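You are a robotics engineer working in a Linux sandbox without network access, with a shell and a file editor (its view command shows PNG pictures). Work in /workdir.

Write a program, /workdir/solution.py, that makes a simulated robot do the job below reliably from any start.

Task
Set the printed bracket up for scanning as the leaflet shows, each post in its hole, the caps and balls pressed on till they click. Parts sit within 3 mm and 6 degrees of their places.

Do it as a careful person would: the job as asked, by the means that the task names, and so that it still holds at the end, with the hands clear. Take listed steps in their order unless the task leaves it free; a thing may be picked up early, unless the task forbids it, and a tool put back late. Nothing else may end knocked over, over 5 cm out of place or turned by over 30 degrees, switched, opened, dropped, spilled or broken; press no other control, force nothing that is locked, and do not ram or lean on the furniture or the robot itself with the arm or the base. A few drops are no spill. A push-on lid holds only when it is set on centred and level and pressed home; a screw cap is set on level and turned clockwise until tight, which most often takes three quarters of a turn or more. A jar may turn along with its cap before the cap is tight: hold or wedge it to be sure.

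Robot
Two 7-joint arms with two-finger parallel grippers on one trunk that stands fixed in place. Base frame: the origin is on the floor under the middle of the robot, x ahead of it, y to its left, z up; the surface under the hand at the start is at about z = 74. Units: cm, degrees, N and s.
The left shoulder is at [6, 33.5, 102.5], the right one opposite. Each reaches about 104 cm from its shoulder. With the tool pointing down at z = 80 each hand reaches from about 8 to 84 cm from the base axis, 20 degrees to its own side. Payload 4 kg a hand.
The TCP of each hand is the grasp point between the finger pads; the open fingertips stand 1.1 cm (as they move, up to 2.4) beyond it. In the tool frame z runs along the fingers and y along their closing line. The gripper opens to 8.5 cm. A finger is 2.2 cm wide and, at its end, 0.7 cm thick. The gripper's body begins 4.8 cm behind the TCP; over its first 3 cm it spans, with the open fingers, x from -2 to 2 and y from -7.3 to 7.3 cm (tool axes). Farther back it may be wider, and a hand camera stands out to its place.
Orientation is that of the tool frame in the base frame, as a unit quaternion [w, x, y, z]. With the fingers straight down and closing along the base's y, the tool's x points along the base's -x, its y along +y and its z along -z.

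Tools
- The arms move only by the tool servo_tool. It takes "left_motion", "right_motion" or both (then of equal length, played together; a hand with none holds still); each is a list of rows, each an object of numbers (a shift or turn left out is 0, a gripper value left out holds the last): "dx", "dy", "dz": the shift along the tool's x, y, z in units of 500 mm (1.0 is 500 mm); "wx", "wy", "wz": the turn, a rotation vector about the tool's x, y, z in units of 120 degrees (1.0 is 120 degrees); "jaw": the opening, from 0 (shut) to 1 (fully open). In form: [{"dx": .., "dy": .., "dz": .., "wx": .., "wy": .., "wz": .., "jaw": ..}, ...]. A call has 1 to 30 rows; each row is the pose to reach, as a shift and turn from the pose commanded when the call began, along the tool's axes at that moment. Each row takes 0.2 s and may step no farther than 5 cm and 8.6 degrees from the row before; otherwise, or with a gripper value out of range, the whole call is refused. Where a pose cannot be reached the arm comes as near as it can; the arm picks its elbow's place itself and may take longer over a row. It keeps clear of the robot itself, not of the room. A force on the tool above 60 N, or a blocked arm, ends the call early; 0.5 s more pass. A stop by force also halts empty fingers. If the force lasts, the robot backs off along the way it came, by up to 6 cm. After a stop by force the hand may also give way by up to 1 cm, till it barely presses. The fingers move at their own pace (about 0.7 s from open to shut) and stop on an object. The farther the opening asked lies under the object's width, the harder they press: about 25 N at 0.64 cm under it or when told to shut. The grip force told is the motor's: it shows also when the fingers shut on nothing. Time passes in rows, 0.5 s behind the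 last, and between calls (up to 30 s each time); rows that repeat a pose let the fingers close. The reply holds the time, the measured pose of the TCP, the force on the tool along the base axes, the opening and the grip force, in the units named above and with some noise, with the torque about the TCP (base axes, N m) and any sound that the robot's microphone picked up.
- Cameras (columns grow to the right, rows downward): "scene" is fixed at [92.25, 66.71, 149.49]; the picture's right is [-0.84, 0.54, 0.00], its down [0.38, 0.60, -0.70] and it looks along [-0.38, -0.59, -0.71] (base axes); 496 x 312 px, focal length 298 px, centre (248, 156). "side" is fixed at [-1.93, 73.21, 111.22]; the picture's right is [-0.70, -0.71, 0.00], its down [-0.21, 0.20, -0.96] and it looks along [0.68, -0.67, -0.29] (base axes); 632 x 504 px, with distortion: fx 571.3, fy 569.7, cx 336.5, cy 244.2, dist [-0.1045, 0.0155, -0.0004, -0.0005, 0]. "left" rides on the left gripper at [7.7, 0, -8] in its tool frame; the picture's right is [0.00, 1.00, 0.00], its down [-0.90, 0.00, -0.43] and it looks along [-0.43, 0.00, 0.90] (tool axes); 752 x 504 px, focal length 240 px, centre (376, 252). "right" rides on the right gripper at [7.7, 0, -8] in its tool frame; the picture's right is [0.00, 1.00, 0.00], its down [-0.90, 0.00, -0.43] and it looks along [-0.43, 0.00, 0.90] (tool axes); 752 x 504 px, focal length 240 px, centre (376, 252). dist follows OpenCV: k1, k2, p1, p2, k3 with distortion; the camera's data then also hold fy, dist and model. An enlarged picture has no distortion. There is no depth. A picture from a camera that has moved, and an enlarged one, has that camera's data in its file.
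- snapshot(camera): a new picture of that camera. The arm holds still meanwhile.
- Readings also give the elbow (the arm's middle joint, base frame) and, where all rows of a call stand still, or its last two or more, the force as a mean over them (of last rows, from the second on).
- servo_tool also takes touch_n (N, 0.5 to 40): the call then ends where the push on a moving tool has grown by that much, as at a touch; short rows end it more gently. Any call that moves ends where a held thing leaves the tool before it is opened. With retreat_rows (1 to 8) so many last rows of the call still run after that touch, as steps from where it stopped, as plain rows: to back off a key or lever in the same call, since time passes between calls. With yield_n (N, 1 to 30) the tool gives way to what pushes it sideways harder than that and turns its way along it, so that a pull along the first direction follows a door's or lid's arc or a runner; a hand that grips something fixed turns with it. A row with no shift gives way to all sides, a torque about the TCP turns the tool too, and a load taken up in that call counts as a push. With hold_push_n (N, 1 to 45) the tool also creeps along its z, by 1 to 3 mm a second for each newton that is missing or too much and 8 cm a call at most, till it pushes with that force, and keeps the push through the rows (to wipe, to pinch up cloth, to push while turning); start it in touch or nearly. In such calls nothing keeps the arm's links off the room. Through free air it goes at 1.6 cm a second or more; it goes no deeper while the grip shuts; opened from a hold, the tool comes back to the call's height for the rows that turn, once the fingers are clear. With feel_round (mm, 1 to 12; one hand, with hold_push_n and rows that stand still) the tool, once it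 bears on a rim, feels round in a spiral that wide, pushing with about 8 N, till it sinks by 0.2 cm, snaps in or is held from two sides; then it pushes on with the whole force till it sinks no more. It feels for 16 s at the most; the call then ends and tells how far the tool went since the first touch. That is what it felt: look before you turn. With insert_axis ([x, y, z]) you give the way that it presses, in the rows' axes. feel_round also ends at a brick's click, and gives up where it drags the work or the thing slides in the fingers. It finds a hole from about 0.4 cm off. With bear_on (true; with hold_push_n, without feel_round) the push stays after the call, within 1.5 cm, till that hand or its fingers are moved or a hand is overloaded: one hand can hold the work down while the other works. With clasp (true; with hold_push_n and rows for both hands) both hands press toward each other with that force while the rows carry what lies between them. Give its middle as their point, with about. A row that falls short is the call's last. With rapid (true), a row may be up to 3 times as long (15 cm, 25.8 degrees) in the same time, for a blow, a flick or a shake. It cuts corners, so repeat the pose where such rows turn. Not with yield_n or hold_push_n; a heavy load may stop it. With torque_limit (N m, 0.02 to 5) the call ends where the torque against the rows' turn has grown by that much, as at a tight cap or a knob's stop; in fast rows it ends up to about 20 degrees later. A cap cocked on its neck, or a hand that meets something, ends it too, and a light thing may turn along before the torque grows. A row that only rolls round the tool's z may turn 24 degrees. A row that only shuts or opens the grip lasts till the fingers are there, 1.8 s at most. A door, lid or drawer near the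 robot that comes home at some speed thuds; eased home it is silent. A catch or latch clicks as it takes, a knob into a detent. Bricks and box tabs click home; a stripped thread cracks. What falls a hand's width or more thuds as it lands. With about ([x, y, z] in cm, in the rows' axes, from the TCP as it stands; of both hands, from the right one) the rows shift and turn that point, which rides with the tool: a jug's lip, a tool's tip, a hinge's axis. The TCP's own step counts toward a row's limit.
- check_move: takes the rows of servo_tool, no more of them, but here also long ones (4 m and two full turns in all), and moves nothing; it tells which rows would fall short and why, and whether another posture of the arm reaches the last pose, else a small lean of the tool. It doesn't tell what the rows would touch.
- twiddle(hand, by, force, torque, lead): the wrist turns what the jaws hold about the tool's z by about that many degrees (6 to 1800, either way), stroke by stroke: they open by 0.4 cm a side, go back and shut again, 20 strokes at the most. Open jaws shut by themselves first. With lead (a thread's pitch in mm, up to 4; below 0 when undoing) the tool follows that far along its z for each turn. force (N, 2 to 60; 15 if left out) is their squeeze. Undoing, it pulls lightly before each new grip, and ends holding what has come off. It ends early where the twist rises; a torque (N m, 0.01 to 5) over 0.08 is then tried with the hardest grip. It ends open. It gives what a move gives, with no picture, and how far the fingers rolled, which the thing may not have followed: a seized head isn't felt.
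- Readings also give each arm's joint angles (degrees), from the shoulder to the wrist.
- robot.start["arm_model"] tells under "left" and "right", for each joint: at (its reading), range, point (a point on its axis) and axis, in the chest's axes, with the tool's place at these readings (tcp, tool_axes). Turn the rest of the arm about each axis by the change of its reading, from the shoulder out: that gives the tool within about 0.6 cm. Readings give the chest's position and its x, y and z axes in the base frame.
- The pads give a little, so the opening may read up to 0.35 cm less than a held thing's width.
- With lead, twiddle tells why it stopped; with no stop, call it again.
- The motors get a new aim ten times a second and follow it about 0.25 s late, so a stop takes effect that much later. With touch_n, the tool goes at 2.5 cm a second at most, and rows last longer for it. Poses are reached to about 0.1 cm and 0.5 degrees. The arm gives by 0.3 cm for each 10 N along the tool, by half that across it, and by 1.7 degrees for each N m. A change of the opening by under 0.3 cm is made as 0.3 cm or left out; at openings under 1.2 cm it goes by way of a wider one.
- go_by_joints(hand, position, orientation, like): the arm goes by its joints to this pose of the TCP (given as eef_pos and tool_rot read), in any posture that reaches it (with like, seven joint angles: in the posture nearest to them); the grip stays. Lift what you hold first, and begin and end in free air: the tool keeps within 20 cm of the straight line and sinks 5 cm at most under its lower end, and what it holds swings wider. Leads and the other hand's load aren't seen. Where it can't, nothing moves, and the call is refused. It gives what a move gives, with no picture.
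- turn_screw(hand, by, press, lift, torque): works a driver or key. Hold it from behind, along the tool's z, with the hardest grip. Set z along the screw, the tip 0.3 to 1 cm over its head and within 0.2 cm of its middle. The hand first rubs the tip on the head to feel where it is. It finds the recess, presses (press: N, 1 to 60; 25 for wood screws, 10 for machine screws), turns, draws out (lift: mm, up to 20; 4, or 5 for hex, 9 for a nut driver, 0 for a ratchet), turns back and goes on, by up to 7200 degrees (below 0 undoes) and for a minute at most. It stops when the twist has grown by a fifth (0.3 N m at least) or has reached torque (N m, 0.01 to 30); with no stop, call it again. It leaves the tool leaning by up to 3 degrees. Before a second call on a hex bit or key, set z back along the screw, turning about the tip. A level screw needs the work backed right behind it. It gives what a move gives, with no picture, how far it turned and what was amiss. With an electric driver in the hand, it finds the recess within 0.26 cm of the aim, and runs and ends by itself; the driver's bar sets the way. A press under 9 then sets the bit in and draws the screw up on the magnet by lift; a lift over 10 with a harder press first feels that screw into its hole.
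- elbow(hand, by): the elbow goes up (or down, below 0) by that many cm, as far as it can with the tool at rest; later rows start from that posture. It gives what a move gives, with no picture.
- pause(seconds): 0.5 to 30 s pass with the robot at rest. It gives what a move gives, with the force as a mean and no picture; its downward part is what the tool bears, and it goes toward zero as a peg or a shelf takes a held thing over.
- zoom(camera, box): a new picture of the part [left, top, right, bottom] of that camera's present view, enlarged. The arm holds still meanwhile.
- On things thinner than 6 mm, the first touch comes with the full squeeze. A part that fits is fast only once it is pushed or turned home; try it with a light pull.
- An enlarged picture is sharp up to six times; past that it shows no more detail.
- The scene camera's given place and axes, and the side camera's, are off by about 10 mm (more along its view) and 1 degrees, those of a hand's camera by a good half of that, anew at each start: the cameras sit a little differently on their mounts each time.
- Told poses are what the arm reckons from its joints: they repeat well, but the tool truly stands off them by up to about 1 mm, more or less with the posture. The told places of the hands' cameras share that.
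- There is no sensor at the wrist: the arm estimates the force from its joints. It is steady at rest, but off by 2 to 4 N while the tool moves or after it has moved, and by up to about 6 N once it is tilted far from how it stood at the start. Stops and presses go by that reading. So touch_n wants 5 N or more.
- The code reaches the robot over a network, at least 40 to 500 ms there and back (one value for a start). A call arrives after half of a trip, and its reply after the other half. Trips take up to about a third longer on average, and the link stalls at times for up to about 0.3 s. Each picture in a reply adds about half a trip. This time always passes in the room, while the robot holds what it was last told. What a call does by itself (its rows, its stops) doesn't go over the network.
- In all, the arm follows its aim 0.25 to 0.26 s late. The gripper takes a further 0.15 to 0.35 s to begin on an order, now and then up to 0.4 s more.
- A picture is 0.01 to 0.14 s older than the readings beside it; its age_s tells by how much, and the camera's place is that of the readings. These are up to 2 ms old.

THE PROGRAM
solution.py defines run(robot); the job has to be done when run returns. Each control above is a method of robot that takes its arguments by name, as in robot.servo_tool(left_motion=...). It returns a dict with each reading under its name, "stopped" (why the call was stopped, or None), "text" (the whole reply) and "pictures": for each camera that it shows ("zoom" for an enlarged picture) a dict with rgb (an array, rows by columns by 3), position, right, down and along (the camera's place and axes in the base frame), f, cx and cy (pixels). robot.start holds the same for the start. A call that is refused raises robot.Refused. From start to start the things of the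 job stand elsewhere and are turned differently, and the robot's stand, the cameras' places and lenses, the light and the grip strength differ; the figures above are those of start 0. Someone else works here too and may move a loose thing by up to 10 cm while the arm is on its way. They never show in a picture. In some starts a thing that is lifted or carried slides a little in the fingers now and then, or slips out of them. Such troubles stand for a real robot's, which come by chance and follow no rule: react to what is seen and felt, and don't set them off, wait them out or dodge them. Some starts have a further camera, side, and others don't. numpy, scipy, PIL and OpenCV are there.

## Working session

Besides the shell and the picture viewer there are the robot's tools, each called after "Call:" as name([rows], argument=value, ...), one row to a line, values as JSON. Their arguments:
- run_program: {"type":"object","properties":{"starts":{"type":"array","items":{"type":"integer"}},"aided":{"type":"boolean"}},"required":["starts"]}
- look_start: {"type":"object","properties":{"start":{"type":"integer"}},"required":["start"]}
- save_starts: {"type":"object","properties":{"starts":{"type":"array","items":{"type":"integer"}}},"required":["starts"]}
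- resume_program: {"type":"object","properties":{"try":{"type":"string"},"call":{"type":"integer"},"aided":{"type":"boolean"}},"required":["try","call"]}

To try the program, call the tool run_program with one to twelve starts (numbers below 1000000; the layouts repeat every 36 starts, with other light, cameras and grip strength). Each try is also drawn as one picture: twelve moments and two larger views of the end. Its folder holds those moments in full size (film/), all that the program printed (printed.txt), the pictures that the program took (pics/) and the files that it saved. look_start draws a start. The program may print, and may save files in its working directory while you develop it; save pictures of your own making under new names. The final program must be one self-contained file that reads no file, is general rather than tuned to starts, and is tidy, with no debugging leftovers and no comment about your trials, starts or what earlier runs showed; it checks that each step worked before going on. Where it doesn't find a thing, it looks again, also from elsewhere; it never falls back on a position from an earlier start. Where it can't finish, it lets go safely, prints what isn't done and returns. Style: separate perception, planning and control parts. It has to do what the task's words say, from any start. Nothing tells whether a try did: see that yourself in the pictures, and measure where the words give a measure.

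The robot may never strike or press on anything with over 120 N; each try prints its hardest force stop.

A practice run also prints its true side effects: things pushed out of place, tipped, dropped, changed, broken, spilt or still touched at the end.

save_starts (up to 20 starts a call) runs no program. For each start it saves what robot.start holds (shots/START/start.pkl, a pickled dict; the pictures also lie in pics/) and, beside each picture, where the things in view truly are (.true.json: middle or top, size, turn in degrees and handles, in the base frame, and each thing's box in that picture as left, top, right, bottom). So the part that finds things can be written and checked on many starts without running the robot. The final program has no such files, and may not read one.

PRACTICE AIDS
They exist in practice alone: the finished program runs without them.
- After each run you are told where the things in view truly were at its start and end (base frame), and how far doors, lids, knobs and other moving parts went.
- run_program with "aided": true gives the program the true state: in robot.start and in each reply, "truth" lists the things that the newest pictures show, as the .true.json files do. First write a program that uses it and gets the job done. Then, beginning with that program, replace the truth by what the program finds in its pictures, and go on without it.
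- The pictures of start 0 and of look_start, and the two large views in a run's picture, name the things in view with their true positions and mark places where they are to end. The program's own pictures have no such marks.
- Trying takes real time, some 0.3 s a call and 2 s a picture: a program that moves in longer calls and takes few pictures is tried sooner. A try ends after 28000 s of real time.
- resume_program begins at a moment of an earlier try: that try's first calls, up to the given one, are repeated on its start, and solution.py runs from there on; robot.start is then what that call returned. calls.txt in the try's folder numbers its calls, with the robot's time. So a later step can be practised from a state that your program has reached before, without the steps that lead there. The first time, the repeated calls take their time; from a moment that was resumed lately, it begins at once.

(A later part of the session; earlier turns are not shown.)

```bash
cd /workdir && ls && wc -l src/*.py dev/*.py && cat mk.sh && cat src/a_geometry.py src/b_things.py
```

```text
arm0.py
base.py
c1.py
c2.py
col.py
dbg.py
dev
dims.py
e1.py
e2.py
e3.py
e4.py
ed.py
kin.py
lg.sh
lib.py
m1.py
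m2.py
m3.py
m4.py
m5.py
mk.sh
mont.py
pics
runs
shots
solution.py
src
start0
t1.py
t2.py
t3.py
tb2.py
tball.py
terr.py
tflip.py
thand.py
tplan.py
tplate.py
tpress.py
tref.py
truth.py
tseat.py
tsurv.py
v
worlds.pkl
   97 src/a_geometry.py
  247 src/b_things.py
  248 src/c_view.py
  347 src/d_search.py
  352 src/e_plan.py
  161 src/f_control.py
  351 src/g_job.py
   45 dev/drop.py
    8 dev/full.py
   91 dev/log.py
    6 dev/part.py
    9 dev/survey.py
 1962 total
#!/bin/bash
# mk.sh [dev files...]
cd /workdir; cat src/*.py "$@" > solution.py; python -c "import ast;ast.parse(open('solution.py').read())"
"""Set a printed bracket up on a hole plate for scanning, as its leaflet shows.

The file has five parts: geometry, the things of the job, perception, planning
and control; the job itself stands at the end. Lengths are in cm, angles in
degrees, forces in N. A pose is a 4 x 4 matrix in the robot's base frame.
"""
from dataclasses import dataclass, field
from functools import cached_property, lru_cache
from itertools import product

import cv2
import numpy as np
from scipy.optimize import least_squares
from scipy.spatial import ConvexHull, KDTree
from scipy.spatial.transform import Rotation

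# =============================================================================
# Geometry
# =============================================================================

X, Y, Z = np.eye(3)
DOWN = np.diag([-1.0, 1.0, -1.0])


def unit(v):
    return v / np.maximum(np.linalg.norm(v, axis=-1, keepdims=True), 1e-12)


def turn(axis, degrees):
    """Rotation matrix about an axis; an array of angles gives an array of matrices."""
    angle = np.radians(np.asarray(degrees, float))[..., None, None]
    x, y, z = unit(np.asarray(axis, float))
    k = np.array([[0, -z, y], [z, 0, -x], [-y, x, 0]])
    return np.eye(3) + np.sin(angle) * k + (1 - np.cos(angle)) * (k @ k)


def from_rotvec(degrees):
    return Rotation.from_rotvec(degrees, degrees=True).as_matrix()


def to_rotvec(matrix):
    return Rotation.from_matrix(matrix).as_rotvec(degrees=True)


def pose(position=(0, 0, 0), rotation=np.eye(3)):
    position, rotation = np.asarray(position, float), np.asarray(rotation, float)
    out = np.zeros(np.broadcast_shapes(position.shape[:-1], rotation.shape[:-2]) + (4, 4))
    out[..., :3, :3], out[..., :3, 3], out[..., 3, 3] = rotation, position, 1
    return out


def nudge(six):
    """The small pose made of a shift and a rotation vector."""
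    return pose(six[:3], from_rotvec(six[3:6]))


def inverse(frame):
    back = np.swapaxes(frame[..., :3, :3], -1, -2)
    return pose(-(back @ frame[..., :3, 3:])[..., 0], back)


def apply(frame, points):
    return np.asarray(points, float) @ frame[:3, :3].T + frame[:3, 3]


def shifted(frame, shift):
    out = np.array(frame)
    out[..., :3, 3] += shift
    return out


def angle_between(a, b):
    return np.degrees(np.arccos(np.clip(np.sum(unit(a) * unit(b), axis=-1), -1, 1)))


def heading(v):
    return np.degrees(np.arctan2(v[..., 1], v[..., 0]))


def wrap(degrees):
    return (degrees + 180) % 360 - 180


def swing(a, b):
    """The least rotation that takes direction a to direction b."""
    axis = np.cross(a, b)
    return turn(axis if np.linalg.norm(axis) > 1e-9 else np.cross(a, [0.3, 0.5, 0.8]), angle_between(a, b))


def tool_axes(yaw, pitch=0.0, roll=0.0):
    """Fingers down; at yaw 0 the camera is on the robot's side, and pitch lowers the camera."""
    return turn(Z, yaw) @ DOWN @ turn(Y, -np.asarray(pitch)) @ turn(X, roll)


def circle(radius, z=0.0, centre=(0, 0), count=32):
    a = np.linspace(0, 2 * np.pi, count, endpoint=False)
    return np.stack([centre[0] + radius * np.cos(a), centre[1] + radius * np.sin(a), np.full(count, z)], 1)


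# =============================================================================
# The things of the job
# =============================================================================

TABLE_Z = 74.0
TABLE_SIZE = np.array([86.0, 140.0])
WITHIN_TABLE = np.array([(30.0, -58.0), (98.0, 58.0)])
PITCH = 4.2
RACK_PITCH = 4.6
PEG_LENGTH = 1.2
JAW_SPAN = 8.52
SIDES = {'left': 1, 'right': -1}


@dataclass(eq=False)
class Piece:
    """A convex piece of one material."""
    material: str
    corners: np.ndarray

    @cached_property
    def hull(self):
        return ConvexHull(self.corners)

    @cached_property
    def planes(self):
        return np.unique(self.hull.equations.round(5), axis=0)


@dataclass(eq=False)
class Mark:
    """An outline on a level face; its material lies inside it, or outside if it is a hole."""
    material: str
    outline: np.ndarray
    hole: bool = False


@dataclass(eq=False)
class Kind:
    """A kind of thing. Its z axis is up as it stands in the fixture."""
    name: str
    material: str
    pieces: list
    marks: list = field(default_factory=list)
    heart: tuple = (0, 0, 0)   # a point amid its main material
    period: float = 0          # the turn about z after which it looks the same; 0 if it is round
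    tilts: tuple = (0,)        # the tilts at which it can rest on a level top
    holes: tuple = ()          # the mouths of the holes that take pegs
    has_peg: bool = False
    width: float = 0.0         # between the fingers
    grips: tuple = ()          # the points that the middle of the pads may take
    finger_floor: float = -9   # the fingertips stay above this height
    entry: float = 0.0         # how far it goes down from first meeting its seat
    clicks: bool = False

    @cached_property
    def corners(self):
        return np.concatenate([piece.corners for piece in self.pieces])

    @cached_property
    def radius(self):
        return np.linalg.norm(self.corners - self.heart, axis=1).max()

    @cached_property
    def skin(self):
        """Points spread over the surface, for telling how near the hand comes."""
        step = np.clip(self.radius / 16, 0.35, 1.2)
        points = [self.corners]
        for piece in self.pieces:
            for a, b, c in piece.corners[piece.hull.simplices]:
                count = int(max(np.linalg.norm(b - a), np.linalg.norm(c - a), np.linalg.norm(c - b)) / step) + 1
                u, v = np.array(np.tril_indices(count + 1))[..., None] / count
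                points.append(a + u * (b - a) + v * (c - b))
        points = np.concatenate(points)
        return points[np.unique(np.round(points / step), axis=0, return_index=True)[1]]

    def resting(self, tilt):
        """Its frame as it rests at that tilt on the plane z = 0, with its heart over the origin."""
        frame = pose(rotation=turn(Y, tilt)) @ pose(-np.array(self.heart))
        return shifted(frame, -Z * apply(frame, self.corners)[:, 2].min())


@dataclass(eq=False)
class Thing:
    kind: Kind
    frame: np.ndarray

    @property
    def centre(self):
        return apply(self.frame, self.kind.heart)

    @property
    def tilt(self):
        return angle_between(self.frame[:3, 2], Z)

    @property
    def skin(self):
        return apply(self.frame, self.kind.skin)

    def turned(self, axis, degrees):
        """The same thing, turned about an axis through its heart."""
        return Thing(self.kind, pose(self.centre, turn(axis, degrees)) @ shifted(self.frame, -self.centre))

    def end_for_end(self):
        return self.turned(self.frame[:3, 1], 180)


def lathe(material, *profile, centre=(0, 0)):
    return Piece(material, np.concatenate([circle(r, z, centre) for r, z in profile]))


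def box(material, low, high):
    return Piece(material, np.array(np.meshgrid(*zip(low, high)), float).reshape(3, -1).T)


def lattice(columns, rows, pitch, z):
    return [((i - (columns - 1) / 2) * pitch, (j - (rows - 1) / 2) * pitch, z)
            for j in range(rows) for i in range(columns)]


def peg(material):
    return lathe(material, (0.4, 0), (0.5, 0.1), (0.5, PEG_LENGTH))


def stem(name, material, length, lying):
    top = length - 0.9
    return Kind(name, material,
                [peg('steel'), lathe(material, (1.0, 1.2), (1.0, 1.48)), lathe(material, (0.65, 1.48), (0.65, top)),
                 lathe('steel', (0.35, top), (0.35, length - 0.11), (0.25, length))],
                heart=(0, 0, max(2.9, top - 3)), tilts=(0, lying), has_peg=True, width=1.3,
                grips=[(0, 0, max(3.1, top - 3))], finger_floor=1.9, entry=PEG_LENGTH)


def rack(name, columns, rows):
    x, y = columns * RACK_PITCH / 2, rows * RACK_PITCH / 2
    holes = lattice(columns, rows, RACK_PITCH, 1.8)
    return Kind(name, 'dark', [box('dark', (-x, -y, 0), (x, y, 1.8))],
                [Mark('any', circle(0.6, 1.8, hole), hole=True) for hole in holes],
                heart=(0, 0, 1.8), period=180, holes=holes)


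HOLES = lattice(5, 4, PITCH, 0)
STRIPE = np.array([(-10, -8.9, 0), (10, -8.9, 0), (10, -8.1, 0), (-10, -8.1, 0)])
FEET = [(-PITCH, 0), (PITCH, 0), (0, 2 * PITCH)]
BOSS = (0, 0.7)

PLATE = Kind('hole plate', 'grey',
             [box('grey', (-11.2, -9.2, -0.05), (11.2, 9.2, 0)), box('any', (-11.2, -9.2, -2), (11.2, 9.2, -0.05))],
             [Mark('ring', circle(radius, 0, hole), hole=radius < 0.7) for hole in HOLES for radius in (0.86, 0.652)]
             + [Mark('amber', STRIPE)],
             period=360, holes=HOLES)
LEAFLET = Kind('leaflet', 'white', [Piece('white', box('white', (0, -21, 0), (0.2, 21, 30.9)).corners @ turn(Y, 30).T)],
               heart=(2.5, 0, 4.3), period=360)
WIDE_RACK = rack('wide rack', 3, 2)
LONG_RACK = rack('long rack', 4, 1)
REST_POST = Kind('rest post', 'blue',
                 [peg('steel'), lathe('blue', (1.1, 1.2), (1.1, 2.92), (1.01, 3.0)),
                  lathe('steel', (0.4, 3.0), (0.4, 4.0), (0.22, 4.2))],
                 heart=(0, 0, 2.1), tilts=(0, 90), has_peg=True, width=2.2,
                 grips=[(0, 0, 2.2)], finger_floor=1.55, entry=PEG_LENGTH)
CLAMP_POST = Kind('clamp post', 'amber',
                  [peg('amber'), lathe('amber', (0.895, 1.2), (0.895, 3.76), (0.86, 3.8)),
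                   lathe('amber', (0.4, 3.8), (0.4, 5.73), (0.28, 5.85))],
                  heart=(0, 0, 2.5), tilts=(0, 90), has_peg=True, width=1.8,
                  grips=[(0, 0, 2.7)], finger_floor=1.6, entry=PEG_LENGTH)
BRACKET = Kind('bracket', 'amber',
               [Piece('amber', np.concatenate([circle(1.15, z, end) for z in (0, 0.8) for end in (BOSS, foot)]))
                for foot in FEET] + [lathe('amber', (2.11, 0), (2.11, 0.8), centre=BOSS),
                                     lathe('amber', (2.0, 0.8), (2.0, 3.29), (1.89, 3.4), centre=BOSS)],
               [Mark('any', circle(0.46, 0.8, foot), hole=True) for foot in FEET],
               heart=(*BOSS, 0.8), period=360, width=4.0, grips=[(*BOSS, 2.4)], finger_floor=1.3, entry=1.2)
STRAP = Kind('strap', 'red', [box('red', (-5.59, -1, 0), (5.59, 1, 1))],
             [Mark('any', circle(0.49, 1, (x, 0)), hole=True) for x in (-PITCH, PITCH)],
             heart=(0, 0, 0.5), period=180, width=2.0, grips=[(x, 0, 0.5) for x in (-4.2, -3.6, 0, 3.6, 4.2)], entry=2.1)
CAP = Kind('cap', 'dark', [lathe('dark', (1.12, 0), (1.12, 1.34), (0.9, 1.58))],
           heart=(0, 0, 0.8), tilts=(0, 90, 180), width=2.2, grips=[(0, 0, 0.8)], finger_floor=0.3, entry=1.1, clicks=True)
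DRUM = Kind('target drum', 'dark', [peg('steel'), lathe('dark', (1.5, 1.2), (1.5, 3.68), (1.38, 3.81))],
            [Mark('white', circle(0.9, 3.81)), Mark('white', circle(0.35, 3.81), hole=True)],
            heart=(0, 0, 2.0), tilts=(0, 90), has_peg=True, width=3.0,
            grips=[(0, 0, 2.6)], finger_floor=1.6, entry=PEG_LENGTH)
SHORT_STEM = stem('short stem', 'green', 5.1, 97)
LONG_STEM = stem('long stem', 'dark', 9.3, 93)
BALL = Kind('ball', 'white',
            [lathe('steel', (0.905, 0), (0.905, 0.94), (0.85, 1.0)),
             lathe('white', *[(1.406 * np.sin(a), 2.19 - 1.406 * np.cos(a)) for a in np.linspace(0.55, 3.1, 16)])],
            heart=(0, 0, 2.19), tilts=(76.4, 0), width=2.8, grips=[(0, 0, 2.19)], entry=0.9, clicks=True)


@dataclass(eq=False)
class Seat:
    """A part's place: the column and row of the holes under it, and its foot's height over the plate."""
    kind: Kind
    column: float
    row: float
    height: float = -PEG_LENGTH

    def frame(self, plate):
        return plate.frame @ pose((self.column * PITCH, self.row * PITCH, self.height))


LEAFLET_STEPS = [
    [Seat(REST_POST, -1, -0.5), Seat(REST_POST, 1, -0.5), Seat(REST_POST, 0, 1.5)],
    [Seat(CLAMP_POST, -1, 0.5), Seat(CLAMP_POST, 1, 0.5)],
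    [Seat(BRACKET, 0, -0.5, 1.8)],
    [Seat(STRAP, 0, 0.5, 2.6)],
    [Seat(CAP, -1, 0.5, 3.6), Seat(CAP, 1, 0.5, 3.6)],
    [Seat(DRUM, 2, 1.5)],
    [Seat(SHORT_STEM, -1, -1.5), Seat(LONG_STEM, 2, -0.5), Seat(LONG_STEM, -2, 1.5)],
    [Seat(BALL, -1, -1.5, 3.0), Seat(BALL, 2, -0.5, 7.2), Seat(BALL, -2, 1.5, 7.2)],
]
SEATS = [seat for step in LEAFLET_STEPS for seat in step]
SURROUNDINGS = (PLATE, LEAFLET, WIDE_RACK, LONG_RACK)
PARTS = (BRACKET, STRAP, REST_POST, SHORT_STEM, CLAMP_POST, LONG_STEM, DRUM, CAP, BALL)


def fingertip(opening):
    """How far the fingertips stand beyond the TCP."""
    return np.sqrt(5.715 ** 2 - (3.757 - (8.5 - opening) / 2) ** 2) - 3.29


def finger_boxes(opening):
    """The pads, their backs and the knuckles as (low, high) corners in the tool frame."""
    tip, y = fingertip(opening), opening / 2
    one = np.array([[(-1.1, y, tip - 3.75), (1.1, y + 0.7, tip)],
                    [(-0.75, y + 0.7, tip - 3.75), (0.75, y + 1.3, tip - 0.6)],
                    [(-1.4, y, tip - 5.5), (1.4, y + 3.2, tip - 3.8)]])
    return np.concatenate([one, np.sort(one * [1, -1, 1], axis=1)])


BODY_BOXES = np.array([[(-2, -6.7, -8), (2, 6.7, -3)],          # linkage
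                       [(-3, -4.3, -12), (3, 4.3, -4.8)],       # palm
                       [(-5.4, -2.5, -12), (-3, 2.5, -7.7)],    # cable block
                       [(3, -1.6, -11.2), (9.7, 1.6, -7.7)],    # camera
                       [(3, -5, -17), (8, 5, -13)],             # vision module
                       [(-4.5, -4.5, -36), (4.5, 4.5, -9.5)]])  # wrist


@lru_cache(maxsize=None)
def hand_in_view(opening):
    """The parts of the gripper that its own camera sees."""
    pieces = [box('dark', low, high) for low, high in finger_boxes(opening)]
    root = box('dark', (-2, 0.6, -9), (2, 5.5, -7)).corners
    links = [Piece('dark', np.concatenate([pieces[i].corners, root * [1, side, 1]]))
             for i, side in ((2, 1), (5, -1))]
    return Kind('hand', 'dark', pieces + links + [box('dark', (-3.7, -2, -12), (3.7, 2, -6))])
```

```bash
cd /workdir && cat src/c_view.py src/d_search.py
```

```text
# =============================================================================
# Perception
# =============================================================================

def ramp(value, zero, one):
    return np.clip((value - zero) / (one - zero), 0, 1)


def sample(image, pixels):
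    """Bilinear look-up at an array of (column, row) places."""
    grid = np.ascontiguousarray(pixels, np.float32).reshape(len(pixels), -1, 2)
    values = cv2.remap(image, grid, None, cv2.INTER_LINEAR, borderMode=cv2.BORDER_REPLICATE)
    return values.reshape(pixels.shape[:-1] + image.shape[2:])


class View:
    """A hand camera's picture, with the tool's pose and the camera's mount on the tool."""

    def __init__(self, picture, tool, opening, mount, table_colour):
        self.rgb = np.asarray(picture['rgb'], np.float32)
        self.focal = picture['f']
        self.middle = np.array([picture['cx'], picture['cy']]) - 0.5
        self.size = np.array(self.rgb.shape[1::-1])
        self.tool = tool
        self.frame = tool @ mount
        self.hand = [Thing(hand_in_view(round(opening, 1)), tool)]
        self.table_colour = table_colour
        self._maps = {}

    @property
    def eye(self):
        return self.frame[:3, 3]

    def project(self, points):
        local = (points - self.eye) @ self.frame[:3, :3]
        return local[..., :2] / np.maximum(local[..., 2:], 0.3) * self.focal + self.middle

    def contains(self, pixels, border):
        return np.all((pixels > border) & (pixels < self.size - 1 - border), axis=-1)

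    def scale(self, point):
        """Pixels to a cm at that point."""
        return self.focal / max((point - self.eye) @ self.frame[:3, 2], 1.0)

    @cached_property
    def smooth(self):
        return cv2.GaussianBlur(self.rgb, (0, 0), 0.8)

    @cached_property
    def tints(self):
        """Lightness, redness and blueness as logarithms, each against the bare table nearby."""
        log = np.log((self.smooth + 6) / (self.table_colour + 6)).astype(np.float32)
        light, red, blue = log[..., 1], log[..., 0] - log[..., 1], log[..., 2] - log[..., 1]
        bare = ((np.abs(red) < 0.05) & (np.abs(blue) < 0.07) & (light > -0.8)).astype(np.float32)
        total, weight = (cv2.GaussianBlur(cv2.resize(a, (47, 32), interpolation=cv2.INTER_AREA), (0, 0), 3)
                         for a in (light * bare, bare))
        return light - cv2.resize(total / (weight + 0.05), tuple(map(int, self.size))), red, blue

    def likeness(self, material):
        """How much each pixel looks like the material, from 0 to 1."""
        if material not in self._maps:
            light, red, blue = self.tints
            cool = blue - red
            plain = ramp(cool, 0.6, 0.45) * ramp(np.abs(red), 0.35, 0.22) * ramp(blue, -0.3, -0.15)
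            rules = {
                'blue': lambda: ramp(cool, 0.45, 0.75) * ramp(blue, 0.1, 0.3),
                'green': lambda: ramp(red, -0.22, -0.45) * ramp(blue, 0.15, 0.0),
                'red': lambda: ramp(red, 0.3, 0.55) * ramp(blue, -0.5, -0.25),
                'amber': lambda: ramp(blue, -0.17, -0.4) * ramp(red, -0.12, -0.02),
                'dark': lambda: ramp(light - cool, -0.6, -0.95) * plain,
                'white': lambda: ramp(cool + 0.3 * light, 0.08, 0.2) * ramp(light, -0.25, 0.0) * plain,
                'steel': lambda: ramp(cool, 0.05, 0.14) * ramp(light, -0.85, -0.55) * plain,
                'grey': lambda: ramp(cool, 0.1, 0.22) * plain,
                'table': lambda: ramp(np.abs(cool), 0.16, 0.09) * ramp(np.abs(red), 0.12, 0.07) * ramp(light, -1.1, -0.8),
                'ring': lambda: 2.5 * light,
                'any': lambda: np.zeros_like(light),
            }
            self._maps[material] = rules[material]().astype(np.float32)
        return self._maps[material]

    def over(self, area):
        """A mask that is 1 where the picture has this rectangle of the table's plane for its background."""
        columns, rows = (np.arange(n, dtype=np.float32) - middle for n, middle in zip(self.size, self.middle))
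        rays = [right * columns + down * rows[:, None] + along * self.focal for right, down, along in self.frame[:3, :3]]
        reach = (self.eye[2] - TABLE_Z) / np.maximum(-rays[2], 1e-3)
        x, y = (self.eye[i] + reach * rays[i] for i in (0, 1))
        return (x > area[0, 0]) & (x < area[1, 0]) & (y > area[0, 1]) & (y < area[1, 1])

    def open_area(self, things):
        """A mask that is 1 where neither the hand nor any of these things shows."""
        mask = np.ones(self.size[::-1], np.uint8)
        for thing in [*things, *self.hand]:
            for piece in thing.kind.pieces:
                points = apply(thing.frame, piece.corners)
                if ((points - self.eye) @ self.frame[:3, 2]).max() > 1:
                    pixels = np.clip(self.project(points), -30000, 30000)
                    cv2.fillConvexPoly(mask, cv2.convexHull(np.round(pixels).astype(np.int32)), 0)
        return cv2.erode(mask, np.ones((5, 5), np.uint8), borderValue=0).astype(np.float32)


@dataclass
class Edges:
    """Points on a thing's outlines as one view shows them; the normals point away from their material."""
    points: np.ndarray
    normals: np.ndarray
    materials: np.ndarray

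    def __getitem__(self, keep):
        return Edges(self.points[keep], self.normals[keep], self.materials[keep])


def first_hit(piece, frame, eye, targets):
    """Where the rays from the eye enter the piece, as a share of the way to their targets."""
    local = inverse(frame)
    origin = apply(local, eye)
    slope = (apply(local, targets) - origin) @ piece.planes[:, :3].T
    slope[np.abs(slope) < 1e-9] = 1e-9
    cross = -(piece.planes[:, :3] @ origin + piece.planes[:, 3]) / slope
    enter = np.where(slope < 0, cross, 0).max(1)
    leave = np.where(slope > 0, cross, np.inf).min(1)
    return np.where(enter < leave, enter, np.inf)


def trace(loop, pixels, spacing):
    """Points about a spacing apart along a closed outline, and the outward normals in the picture."""
    run = np.roll(pixels, -1, 0) - pixels
    length = np.clip(np.linalg.norm(run, axis=1), 1e-6, 600)
    ends = np.cumsum(length)
    count = int(np.clip(ends[-1] / spacing, 8, 160))
    along = (np.arange(count) + 0.5) * ends[-1] / count
    i = np.searchsorted(ends, along)
    share = (1 - (ends[i] - along) / length[i])[:, None]
    sense = np.sign(np.sum(pixels[:, 0] * run[:, 1] - pixels[:, 1] * run[:, 0]))
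    return loop[i] * (1 - share) + np.roll(loop, -1, 0)[i] * share, sense * unit(run[i])[:, ::-1] * [1, -1]


def visible_edges(thing, view, blockers=(), spacing=4.0, border=3):
    """The outlines of a thing that neither it nor the blockers hide, in its own frame."""
    kind, frame = thing.kind, thing.frame
    parts = []
    for index, piece in enumerate(kind.pieces):
        pixels = view.project(apply(frame, piece.corners))
        hull = cv2.convexHull(pixels.astype(np.float32), returnPoints=False)[:, 0]
        parts.append((*trace(piece.corners[hull], pixels[hull], spacing), piece.material, index))
    for mark in kind.marks:
        if apply(inverse(frame), view.eye)[2] > mark.outline[0, 2] + 1.5:
            points, normals = trace(mark.outline, view.project(apply(frame, mark.outline)), spacing)
            parts.append((points, -normals if mark.hole else normals, mark.material, -1))
    counts = [len(part[0]) for part in parts]
    edges = Edges(np.concatenate([part[0] for part in parts]), np.concatenate([part[1] for part in parts]),
                  np.repeat([part[2] for part in parts], counts))
    owner = np.repeat([part[3] for part in parts], counts)
    world = apply(frame, edges.points)
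    beside = world + 0.04 * edges.normals @ view.frame[:3, :2].T
    in_front = 1 - 0.15 / np.linalg.norm(world - view.eye, axis=1)
    keep = view.contains(view.project(world), border) & ((world - view.eye) @ view.frame[:3, 2] > 2)
    for index, piece in enumerate(kind.pieces):
        if len(parts) > 1:
            hit = first_hit(piece, frame, view.eye, beside)
            same = (edges.materials == piece.material) & (owner >= 0)
            keep &= (owner == index) | ~((hit < in_front) | (same & np.isfinite(hit)))
    for other in blockers:
        sight = unit(other.centre - view.eye)
        near = keep & (np.linalg.norm(np.cross(unit(world - view.eye), sight), axis=1)
                       * np.linalg.norm(other.centre - view.eye) < other.kind.radius + 0.2)
        for piece in other.kind.pieces if near.any() else ():
            keep[near] &= first_hit(piece, other.frame, view.eye, beside[near]) > in_front[near]
    return edges[keep]


def contrast(view, edges, pixels, offset):
    """How much more each edge's material shows inside it than outside; pixels may have leading axes."""
    out = np.zeros(pixels.shape[:-1], np.float32)
    for material in np.unique(edges.materials):
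        of = edges.materials == material
        depth = np.clip(0.1 * view.focal / (view.eye[2] - TABLE_Z), 0.8, offset) if material == 'ring' else offset
        inner, outer = (pixels[..., of, :] + side * depth * edges.normals[of] for side in (-1, 1))
        inside, outside = sample(view.likeness(material), inner), sample(view.likeness(material), outer)
        if material == 'dark':
            outside = outside * ramp(sample(view.tints[0], outer) - sample(view.tints[0], inner), 0.45, 0.1)
        out[..., of] = np.minimum(inside - outside, 1)
    return out


def match_edges(view, edges, frame, reach):
    """For each edge point, the place across it where the picture changes as it should, and a weight."""
    pixels = view.project(apply(frame, edges.points))
    steps = np.arange(-reach - 2, reach + 2.01, 0.5)
    line = pixels[None] + steps[:, None, None] * edges.normals
    colour = sample(view.smooth, line)
    change = np.zeros(line.shape[:2])
    change[1:-1] = np.linalg.norm(colour[2:] - colour[:-2], axis=2)
    fitting = np.maximum(contrast(view, edges, line, 2.5), 0.25)
    merit = np.sqrt(change) * fitting * np.exp(-0.5 * (steps[:, None] / (1.2 * reach)) ** 2)
    best, each = merit[4:-4].argmax(0) + 4, np.arange(len(pixels))
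    window = best + np.arange(-2, 3)[:, None]
    best = window[change[window, each].argmax(0), each]
    left, peak, right = (change[best + k, each] for k in (-2, 0, 2))
    bend = 2 * peak - left - right
    shift = steps[best] + np.clip(0.5 * (right - left) / np.maximum(bend, 1e-3), -1, 1)
    weight = ramp(peak, 3, 12) * ramp(fitting[best, each], 0, 0.5) * (bend > 0)
    return np.sum(pixels * edges.normals, axis=1) + shift, weight


def fit(thing, views, axes, spread, first_reach, blockers=()):
    """Move a thing so that its outlines meet the pictures' edges.

    spread: how far it may be off along and about the given axes; first_reach: how many pixels
    off an edge may be. Returns the thing and the share of its outlines that the pictures bear out.
    The last unknown lets all outlines swell, so that blur or a slightly other size is not taken for depth.
    """
    anchor = pose(thing.centre, axes)
    local = inverse(anchor) @ thing.frame
    basis = np.diag(np.asarray(spread, float))[:, np.flatnonzero(spread)]
    state, support = np.zeros(basis.shape[1] + 1), 0.0
    slack = max(1.3, 0.02 * views[0].scale(thing.centre))

    def place(values):
        return anchor @ nudge(basis @ values[:-1]) @ local

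    for reach in np.geomspace(first_reach, 2, int(2.3 * np.log(first_reach)) + 1):
        now = Thing(thing.kind, place(state))
        found = []
        for view in views:
            edges = visible_edges(now, view, [*blockers, *view.hand])
            if len(edges.points):
                found.append((view, edges, *match_edges(view, edges, now.frame, reach + abs(state[-1]) * slack)))
        if not found:
            return now, 0.0
        weight = np.concatenate([item[3] for item in found])

        def misses(values):
            frame = place(values)
            return np.concatenate([np.sum(v.project(apply(frame, e.points)) * e.normals, axis=1) - goal
                                   for v, e, goal, _ in found]) + 0.5 * slack * values[-1]

        miss, ones = misses(state), np.eye(len(state))
        slopes = np.stack([(misses(state + 0.01 * step) - miss) / 0.01 for step in ones], 1)
        change = np.zeros(len(state))
        for tolerance in np.array([1, 0.5, 0.3, 0.2, 0.2]) * reach:
            trust = 0.5 * weight / (1 + ((miss + slopes @ change) / tolerance) ** 2) ** 2
            change = -np.linalg.solve(slopes.T @ (trust[:, None] * slopes) + ones, slopes.T @ (trust * miss) + state)
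        state = state + change
        counted = np.where(np.isin(np.concatenate([item[1].materials for item in found]), ('any', 'steel')), 0.3, 1.0)
        support = np.sum(counted * (weight > 0.3) * (np.abs(miss + slopes @ change) < slack)) / (counted.sum() + 5)
    return Thing(thing.kind, place(state)), support


def outline_contrast(kind, frame, shifts, views, masks):
    """For each shift of the frame, how much the kind's colours start at its outlines, and how many points tell."""
    total, count = np.zeros((2, len(shifts)))
    for view, mask in zip(views, masks):
        scale = view.scale(apply(frame, kind.heart))
        edges = visible_edges(Thing(kind, frame), view, spacing=max(3.0, 0.07 * kind.radius * scale), border=-200)
        edges = edges[~np.isin(edges.materials, ('any', 'ring'))]
        if len(edges.points):
            pixels = view.project(apply(frame, edges.points) + shifts[:, None])
            weight = sample(mask, pixels) * np.where(edges.materials == kind.material, 1.0, 0.5)
            offset = max(1.5, scale * np.clip(0.05 * kind.radius, 0.2, 0.45))
            total += np.sum(weight * contrast(view, edges, pixels, offset), axis=1)
            count += weight.sum(1)
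    return total, count + 6


def outline_score(thing, views, masks):
    total, count = outline_contrast(thing.kind, thing.frame, np.zeros((1, 3)), views, masks)
    return max(total[0] / count[0], 0.0)


def grid_about(span, step):
    """Level shifts up to a span, which may differ along x and y."""
    ticks = [np.arange(-n, n + 1) * step for n in np.round(np.ones(2) * span / step)]
    return np.stack(np.meshgrid(*ticks, [0.0]), -1).reshape(-1, 3)


def best_nearby(thing, span, yaws, views, masks):
    """The thing at the level shift and the turn about its heart that the views bear out best."""
    shifts = grid_about(span, np.clip(thing.kind.radius / 16, 0.2, 0.7))
    options = []
    for yaw in yaws:
        turned = thing.turned(Z, yaw).frame
        total, count = outline_contrast(thing.kind, turned, shifts, views, masks)
        evidence = total - 0.15 * count
        options.append((evidence.max(), shifted(turned, shifts[evidence.argmax()])))
    return Thing(thing.kind, max(options, key=lambda option: option[0])[1])


def share_seen(material, points, views, masks):
    """For a grid of points, the summed likeness to the material and the number of views that show each."""
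< truncated lines 292-296 >
...= shown * sample(view.likeness(material), pixels)
        count += shown
    return votes, count


def table_grid(area, step):
    return np.stack(np.meshgrid(*[np.arange(a, b, step) for a, b in np.transpose(area)], [TABLE_Z]), -1)[:, :, 0]


def find_table(views):
    """The lowest and the highest corner of the table top, less a narrow border."""
    grid = table_grid([(-10, -110), (140, 110)], 0.5)
    votes, count = share_seen('table', grid, views, [view.open_area([]) for view in views])
    evidence = cv2.boxFilter((votes - 0.5 * count) / (count + 0.1), -1, tuple(int(n) for n in TABLE_SIZE / 0.5))
    middle = grid.reshape(-1, 3)[evidence.argmax(), :2]
    return middle + np.array([[-1], [1]]) * (TABLE_SIZE / 2 - 1.5)


def blur(image, width):
    return cv2.GaussianBlur(image, (0, 0), width)


def yaws_of(kind, tilt):
    if kind is LEAFLET:
        return np.arange(-15, 16, 3)
    period = kind.period if tilt % 180 == 0 else 360
    return np.arange(0, period or 1, 6 if kind.radius > 5 else 20)


def settle(thing, views, blockers):
    """Fit a thing that rests on a level top."""
    may_turn = thing.kind.period > 0 or 20 < thing.tilt < 160
    scale = max(view.scale(thing.centre) for view in views)
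    return fit(thing, views, np.eye(3), [0.5, 0.5, 0.03, 0, 0, 6 * may_turn], np.clip(0.45 * scale, 6, 16), blockers)


def right_way_round(thing, view, blockers):
    """A lying part, turned end for end if a close view bears that out better."""
    if abs(thing.tilt - 90) > 10 or view.scale(thing.centre) < 30:
        return thing
    fits = [settle(start, [view], blockers) for start in (thing, thing.end_for_end())]
    return fits[1][0] if fits[1][1] > fits[0][1] + 0.02 else thing


def face_stripe(plate, views):
    """The plate, turned round if its stripe shows on the other side."""
    def stripe_seen(frame):
        band = [[(x, y, 0) for x in np.linspace(-9, 9, 19)] for y in np.linspace(-9.7, -7.3, 9)]
        return sum(sample(view.likeness('amber') * view.open_area([]), view.project(apply(frame, band))).max(0).sum()
                   for view in views)
    return Thing(PLATE, max(plate.frame, plate.frame @ pose(rotation=turn(Z, 180)), key=stripe_seen))


class World:
    """What is known of the table: the things that stand loose on it, and the parts already seated."""

    def __init__(self, loose=(), seated=(), table=WITHIN_TABLE):
        self.loose = list(loose)
        self.seated = list(seated)
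        self.table = table
        self.carried = None   # the kind of the part that a hand holds

    def without(self, thing):
        """The world less one loose thing; without the plate, what is seated on it stays where it was."""
        loose = [other for other in self.loose if other is not thing]
        if thing.kind is PLATE:
            return World(loose + self.seated_things(), [], self.table)
        return World(loose, self.seated, self.table)

    def all_of(self, kind):
        return [thing for thing in self.loose if thing.kind is kind]

    @property
    def plate(self):
        return next(iter(self.all_of(PLATE)), None)

    def seated_things(self):
        return [Thing(seat.kind, seat.frame(self.plate)) for seat in self.seated if self.plate]

    def things(self):
        return self.loose + self.seated_things()

    def missing(self, kind):
        due = 1 if kind in SURROUNDINGS else sum(seat.kind is kind and seat not in self.seated for seat in SEATS)
        return due - len(self.all_of(kind)) - (kind is self.carried)

    def floor(self, points):
        """The height of the table, plate or rack under each point."""
        height = np.full(points.shape[:-1], TABLE_Z)
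        for block in self.loose:
            if block.kind.holes:
                extent = block.kind.corners.max(0)
                inside = np.all(np.abs(apply(inverse(block.frame), points)[..., :2]) < extent[:2], axis=-1)
                height[inside] = apply(block.frame, extent)[2]
        return height

    def masks(self, kind, views, racks=False):
        """For each view, where no known thing could be taken for this kind; racks count only if asked."""
        alike = [thing for thing in self.things() if thing.kind is LEAFLET or (thing.kind is DRUM and kind is BALL)
                 or (thing.kind.material == kind.material and (racks or kind.holes or not thing.kind.holes))]
        return [view.open_area(alike) * (kind is LEAFLET or view.over(self.table)) for view in views]

    def seeds(self, kind, tilt, views, masks):
        """Frames at which the views agree on a patch of the kind's material, each with how far it may be off."""
        resting = kind.resting(tilt)
        if kind is LEAFLET:
            return [(shifted(resting, (86, 0, TABLE_Z)), np.array([10, 26]))]
        size = np.linalg.norm(apply(resting, kind.corners)[:, :2], axis=1).max() / 2
        step = np.clip(size / 4, 0.3, 1.0)
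        floor = table_grid(self.table, step)
        if kind in PARTS:
            floor[..., 2] = self.floor(floor)
        votes, count = share_seen(kind.material, floor + apply(resting, kind.heart), views, masks)
        share = votes / (count + 0.3)
        patch = blur(share, size / step) - 0.6 * blur(share, 2.5 * size / step)
        peaks = (patch == cv2.dilate(patch, np.ones((7, 7)))) & (patch > 0.03)
        order = np.argsort(-patch[peaks])[:self.missing(kind) + (2 if size > 2 else 5)]
        seeds = [(shifted(resting, point), 0.6 + 0.8 * size) for point in floor[peaks][order]]
        return seeds

    def hole_seeds(self, kind, views, masks):
        """Frames of a pegged part in the holes over which the views show its material."""
        blocks = [block for block in self.loose if block.kind.holes]
        feet = np.array([apply(block.frame, hole) - PEG_LENGTH * Z for block in blocks for hole in block.kind.holes])
        if not len(feet):
            return []
        votes, count = share_seen(kind.material, feet[None] + kind.heart, views, masks)
        share = votes[0] / (count[0] + 0.3)
        return [(pose(feet[i]), 0.2) for i in np.argsort(-share)[:10] if share[i] > 0.3]

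    def candidates(self, kind, tilt, views):
        """Things of this kind that the views may show at this tilt, each with a merit from 0 to 1."""
        masks = self.masks(kind, views)
        found = []
        seeds = self.seeds(kind, tilt, views, self.masks(kind, views, racks=True))
        if kind.has_peg and tilt == 0:
            seeds += self.hole_seeds(kind, views, masks)
        for frame, span in seeds:
            thing = Thing(kind, frame)
            around = thing.centre + grid_about(span, np.min(span) / 2)
            worth = [min(view.scale(thing.centre), 15) * sample(mask, view.project(around)[None]).mean() ** 2
                     for view, mask in zip(views, masks)]
            chosen = [i for i in np.argsort(worth)[::-1][:8 if kind is LEAFLET else 4] if worth[i] > 0.2]
            some, their_masks = [views[i] for i in chosen], [masks[i] for i in chosen]
            thing = best_nearby(thing, span, yaws_of(kind, tilt), some, their_masks)
            if outline_score(thing, some, their_masks) > 0.1:
                found.append(self.appraise(face_stripe(thing, some) if kind is PLATE else thing, some, their_masks))
        return found

    def appraise(self, thing, views, masks, trust=0.0):
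        """Fit a thing to the views; its merit joins how well edges and colours bear it out, or trust for the colours."""
        thing, support = settle(thing, views, self.things())
        return np.sqrt(max(outline_score(thing, views, masks), trust) * support), thing

    def search(self, views, kinds=SURROUNDINGS + PARTS):
        """Look in the views for every thing of these kinds whose place is not known."""
        for kind in kinds:
            found = []
            for tilt in kind.tilts:
                if len(apart([item for item in found if item[0] > SURE])) < self.missing(kind):
                    found += self.candidates(kind, tilt, views)
            self.loose += apart([item for item in found if item[0] > LIKELY + 0.1])[:max(self.missing(kind), 0)]

    def refind(self, thing, view):
        """Bring a loose thing's pose up to date from a view; forget it and return False if it is gone."""
        others = self.without(thing)
        masks = others.masks(thing.kind, [view])
        yaws = np.arange(0, 360, 15) if thing.kind is BALL and thing.tilt > 20 else [0]
        starts = [thing, best_nearby(thing, 0.8, yaws, [view], masks)]
        merit, seen = max((others.appraise(start, [view], masks, 0.22) for start in starts), key=lambda item: item[0])
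        if merit > LIKELY:
            thing.frame = right_way_round(seen, view, others.things()).frame
        else:
            self.loose.remove(thing)
        return merit > LIKELY

    def update(self, view, target=None):
        """Check the target and every loose thing that a wide view shows well; search for those that have moved."""
        for thing in list(self.loose):
            others = [other for other in self.things() if not other.kind.holes
                      and np.linalg.norm(other.centre - view.eye) < np.linalg.norm(thing.centre - view.eye)]
            pixels = view.project(0.7 * thing.skin + 0.3 * thing.centre)[None]
            shown, bare = (sample(image, pixels).mean() for image in (view.open_area(others), view.likeness('table')))
            in_plain_sight = thing.kind is not LEAFLET and shown > 0.85 and view.scale(thing.centre) > 6
            if thing is target or (in_plain_sight and bare > 0.6):
                self.refind(thing, view)
        self.search([view])


SURE, LIKELY = 0.6, 0.35


def apart(found):
    """The things among (merit, thing) pairs that overlap no better one, the best first."""
    kept = []
    for _, thing in sorted(found, key=lambda item: -item[0]):
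        if all(np.linalg.norm((thing.centre - other.centre)[:2]) > 0.7 * thing.kind.radius for other in kept):
            kept.append(thing)
    return kept


def sight_holes(view, plate):
    """The plate's holes that a view shows and their places in the picture, found with a rough camera pose."""
    mask = view.open_area([])
    seen = best_nearby(plate, 4.2, (-3, 0, 3), [view], [mask])
    seen, _ = fit(seen, [view], np.eye(3), [1, 1, 1, 0, 0, 2], 10)
    seen, support = fit(seen, [view], np.eye(3), [0.5, 0.5, 0.5, 1, 1, 1], 3)
    pixels = view.project(apply(seen.frame, HOLES))
    shown = (sample(mask, pixels[None])[0] > 0.9) & (support > 0.7)
    return np.array(HOLES)[shown], pixels[shown]


def remount(views, mount):
    for view in views:
        view.frame = view.tool @ mount


def calibrate(views, told):
    """From one hand's views, two of them over the plate: the camera's true mount and the plate, or None."""
    guesses = []
    for depth in (0, -1.6, 1.6):
        mount = told @ pose(depth * Z)
        remount(views, mount)
        guesses += [(*found, mount) for view in views[:2] for found in World().candidates(PLATE, 0, [view])]
    if not guesses:
        return None
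    _, plate, rough = max(guesses, key=lambda guess: guess[0])
    remount(views, rough)
    sightings = [(view, *sight_holes(view, plate)) for view in views]
    sightings = [sighting for sighting in sightings if len(sighting[1]) >= 10]
    spread = np.array([1.0] * 3 + [0.8] * 3 + [2, 2, 0.03, 0.05, 0.05, 3])

    def unpack(values):
        return rough @ nudge(values[:6] * spread[:6]), plate.frame @ nudge(values[6:] * spread[6:])

    def misses(values):
        mount, frame = unpack(values)
        rows = [values]
        for view, holes, pixels in sightings:
            as_seen = apply(view.frame @ inverse(view.tool @ mount) @ frame, holes)
            rows.append((view.project(as_seen) - pixels).ravel() / (0.1 * view.scale(plate.centre)))
        return np.concatenate(rows)

    solution = least_squares(misses, np.zeros(12), loss='soft_l1')
    if len(sightings) < 3 or np.std(solution.fun[12:]) > 1:
        return None
    mount, frame = unpack(solution.x)
    remount(views, mount)
    return mount, Thing(PLATE, frame)


def first_unless_bettered(fits, least):
    """The thing of the first fit, or of another that is clearly better borne out; None below the least support."""
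    thing, support = max(fits, key=lambda item: item[1] + 0.1 * (item is fits[0]))
    return thing if support > least else None


def find_in_hand(held, view):
    """Fit a held part, which may have slid, mostly down, or turned in the plane of the pads; None if it doesn't show."""
    kind, closing = held.kind, view.tool[:3, 1]
    level = unit(np.cross(closing, Z))
    axes = np.stack([level, closing, np.cross(level, closing)], 1)
    pivot = apply(view.tool, (0, 0, fingertip(kind.width) - 1.1))
    slides = grid_about((0.6, 1.5), 0.15)[:, [0, 2, 1]]
    mask = view.open_area([])
    starts = []
    for angle in range(-24, 25, 6):
        turned = pose(pivot, turn(closing, angle)) @ shifted(held.frame, -pivot)
        scores = np.divide(*outline_contrast(kind, turned, slides @ axes.T, [view], [mask]))
        scores -= np.linalg.norm(slides * [0.2, 0, 0.04], axis=1) + 0.003 * abs(angle)
        starts.append((scores.max(), shifted(turned, axes @ slides[scores.argmax()])))
    slid = max(starts, key=lambda item: item[0])[1]
    fits = [fit(held, [view], axes, [0.06, 0.1, 0.1, 1, 2, 2], 20)]
    if kind is BALL:
        rolled = [fit(held.turned(level, angle), [view], axes, [0.06, 0.1, 0.1, 5, 2, 5], 20) for angle in (0, -10, 10)]
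        fits = [max(fits + rolled, key=lambda item: item[1])]
    if kind is REST_POST:
        fits.append(fit(held.end_for_end(), [view], axes, [0.06, 0.1, 0.1, 1, 2, 2], 20))
    fits += [fit(Thing(kind, frame), [view], axes, [0.1, 0.1, 0.3, 1, 5, 3], 20)
             for frame in (slid, shifted(held.frame, -0.4 * Z), shifted(held.frame, -0.8 * Z))]
    return first_unless_bettered(fits, 0.35)


def find_plate_nearby(world, view, held=()):
    """Fit the plate in a close view; None if it is not about where it was."""
    seen, support = fit(world.plate, [view], np.eye(3), [0.3, 0.3, 0.1, 0.1, 0.1, 0.5], 20,
                        [*held, *world.seated_things()])
    return seen if support > 0.45 else None


def find_on_seat(world, seat, view):
    """Fit a part that should stand on its seat, or nearly; None if it doesn't show there."""
    plate = find_plate_nearby(world, view) or world.plate
    others = [Thing(other.kind, other.frame(plate)) for other in world.seated if other is not seat]
    starts = [(0, [0.1, 0.1, 0.1, 1, 1, 1], max(0.2 * view.scale(plate.centre), 4)),
              (seat.kind.entry, [0.4, 0.4, 0.4, 8, 8, 3], 20)]
    fits = [fit(Thing(seat.kind, shifted(seat.frame(plate), height * Z)), [view], np.eye(3), spread, reach, others)
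            for height, spread, reach in starts]
    thing = first_unless_bettered(fits, 0.45)
    return thing and Thing(seat.kind, world.plate.frame @ inverse(plate.frame) @ thing.frame)
```

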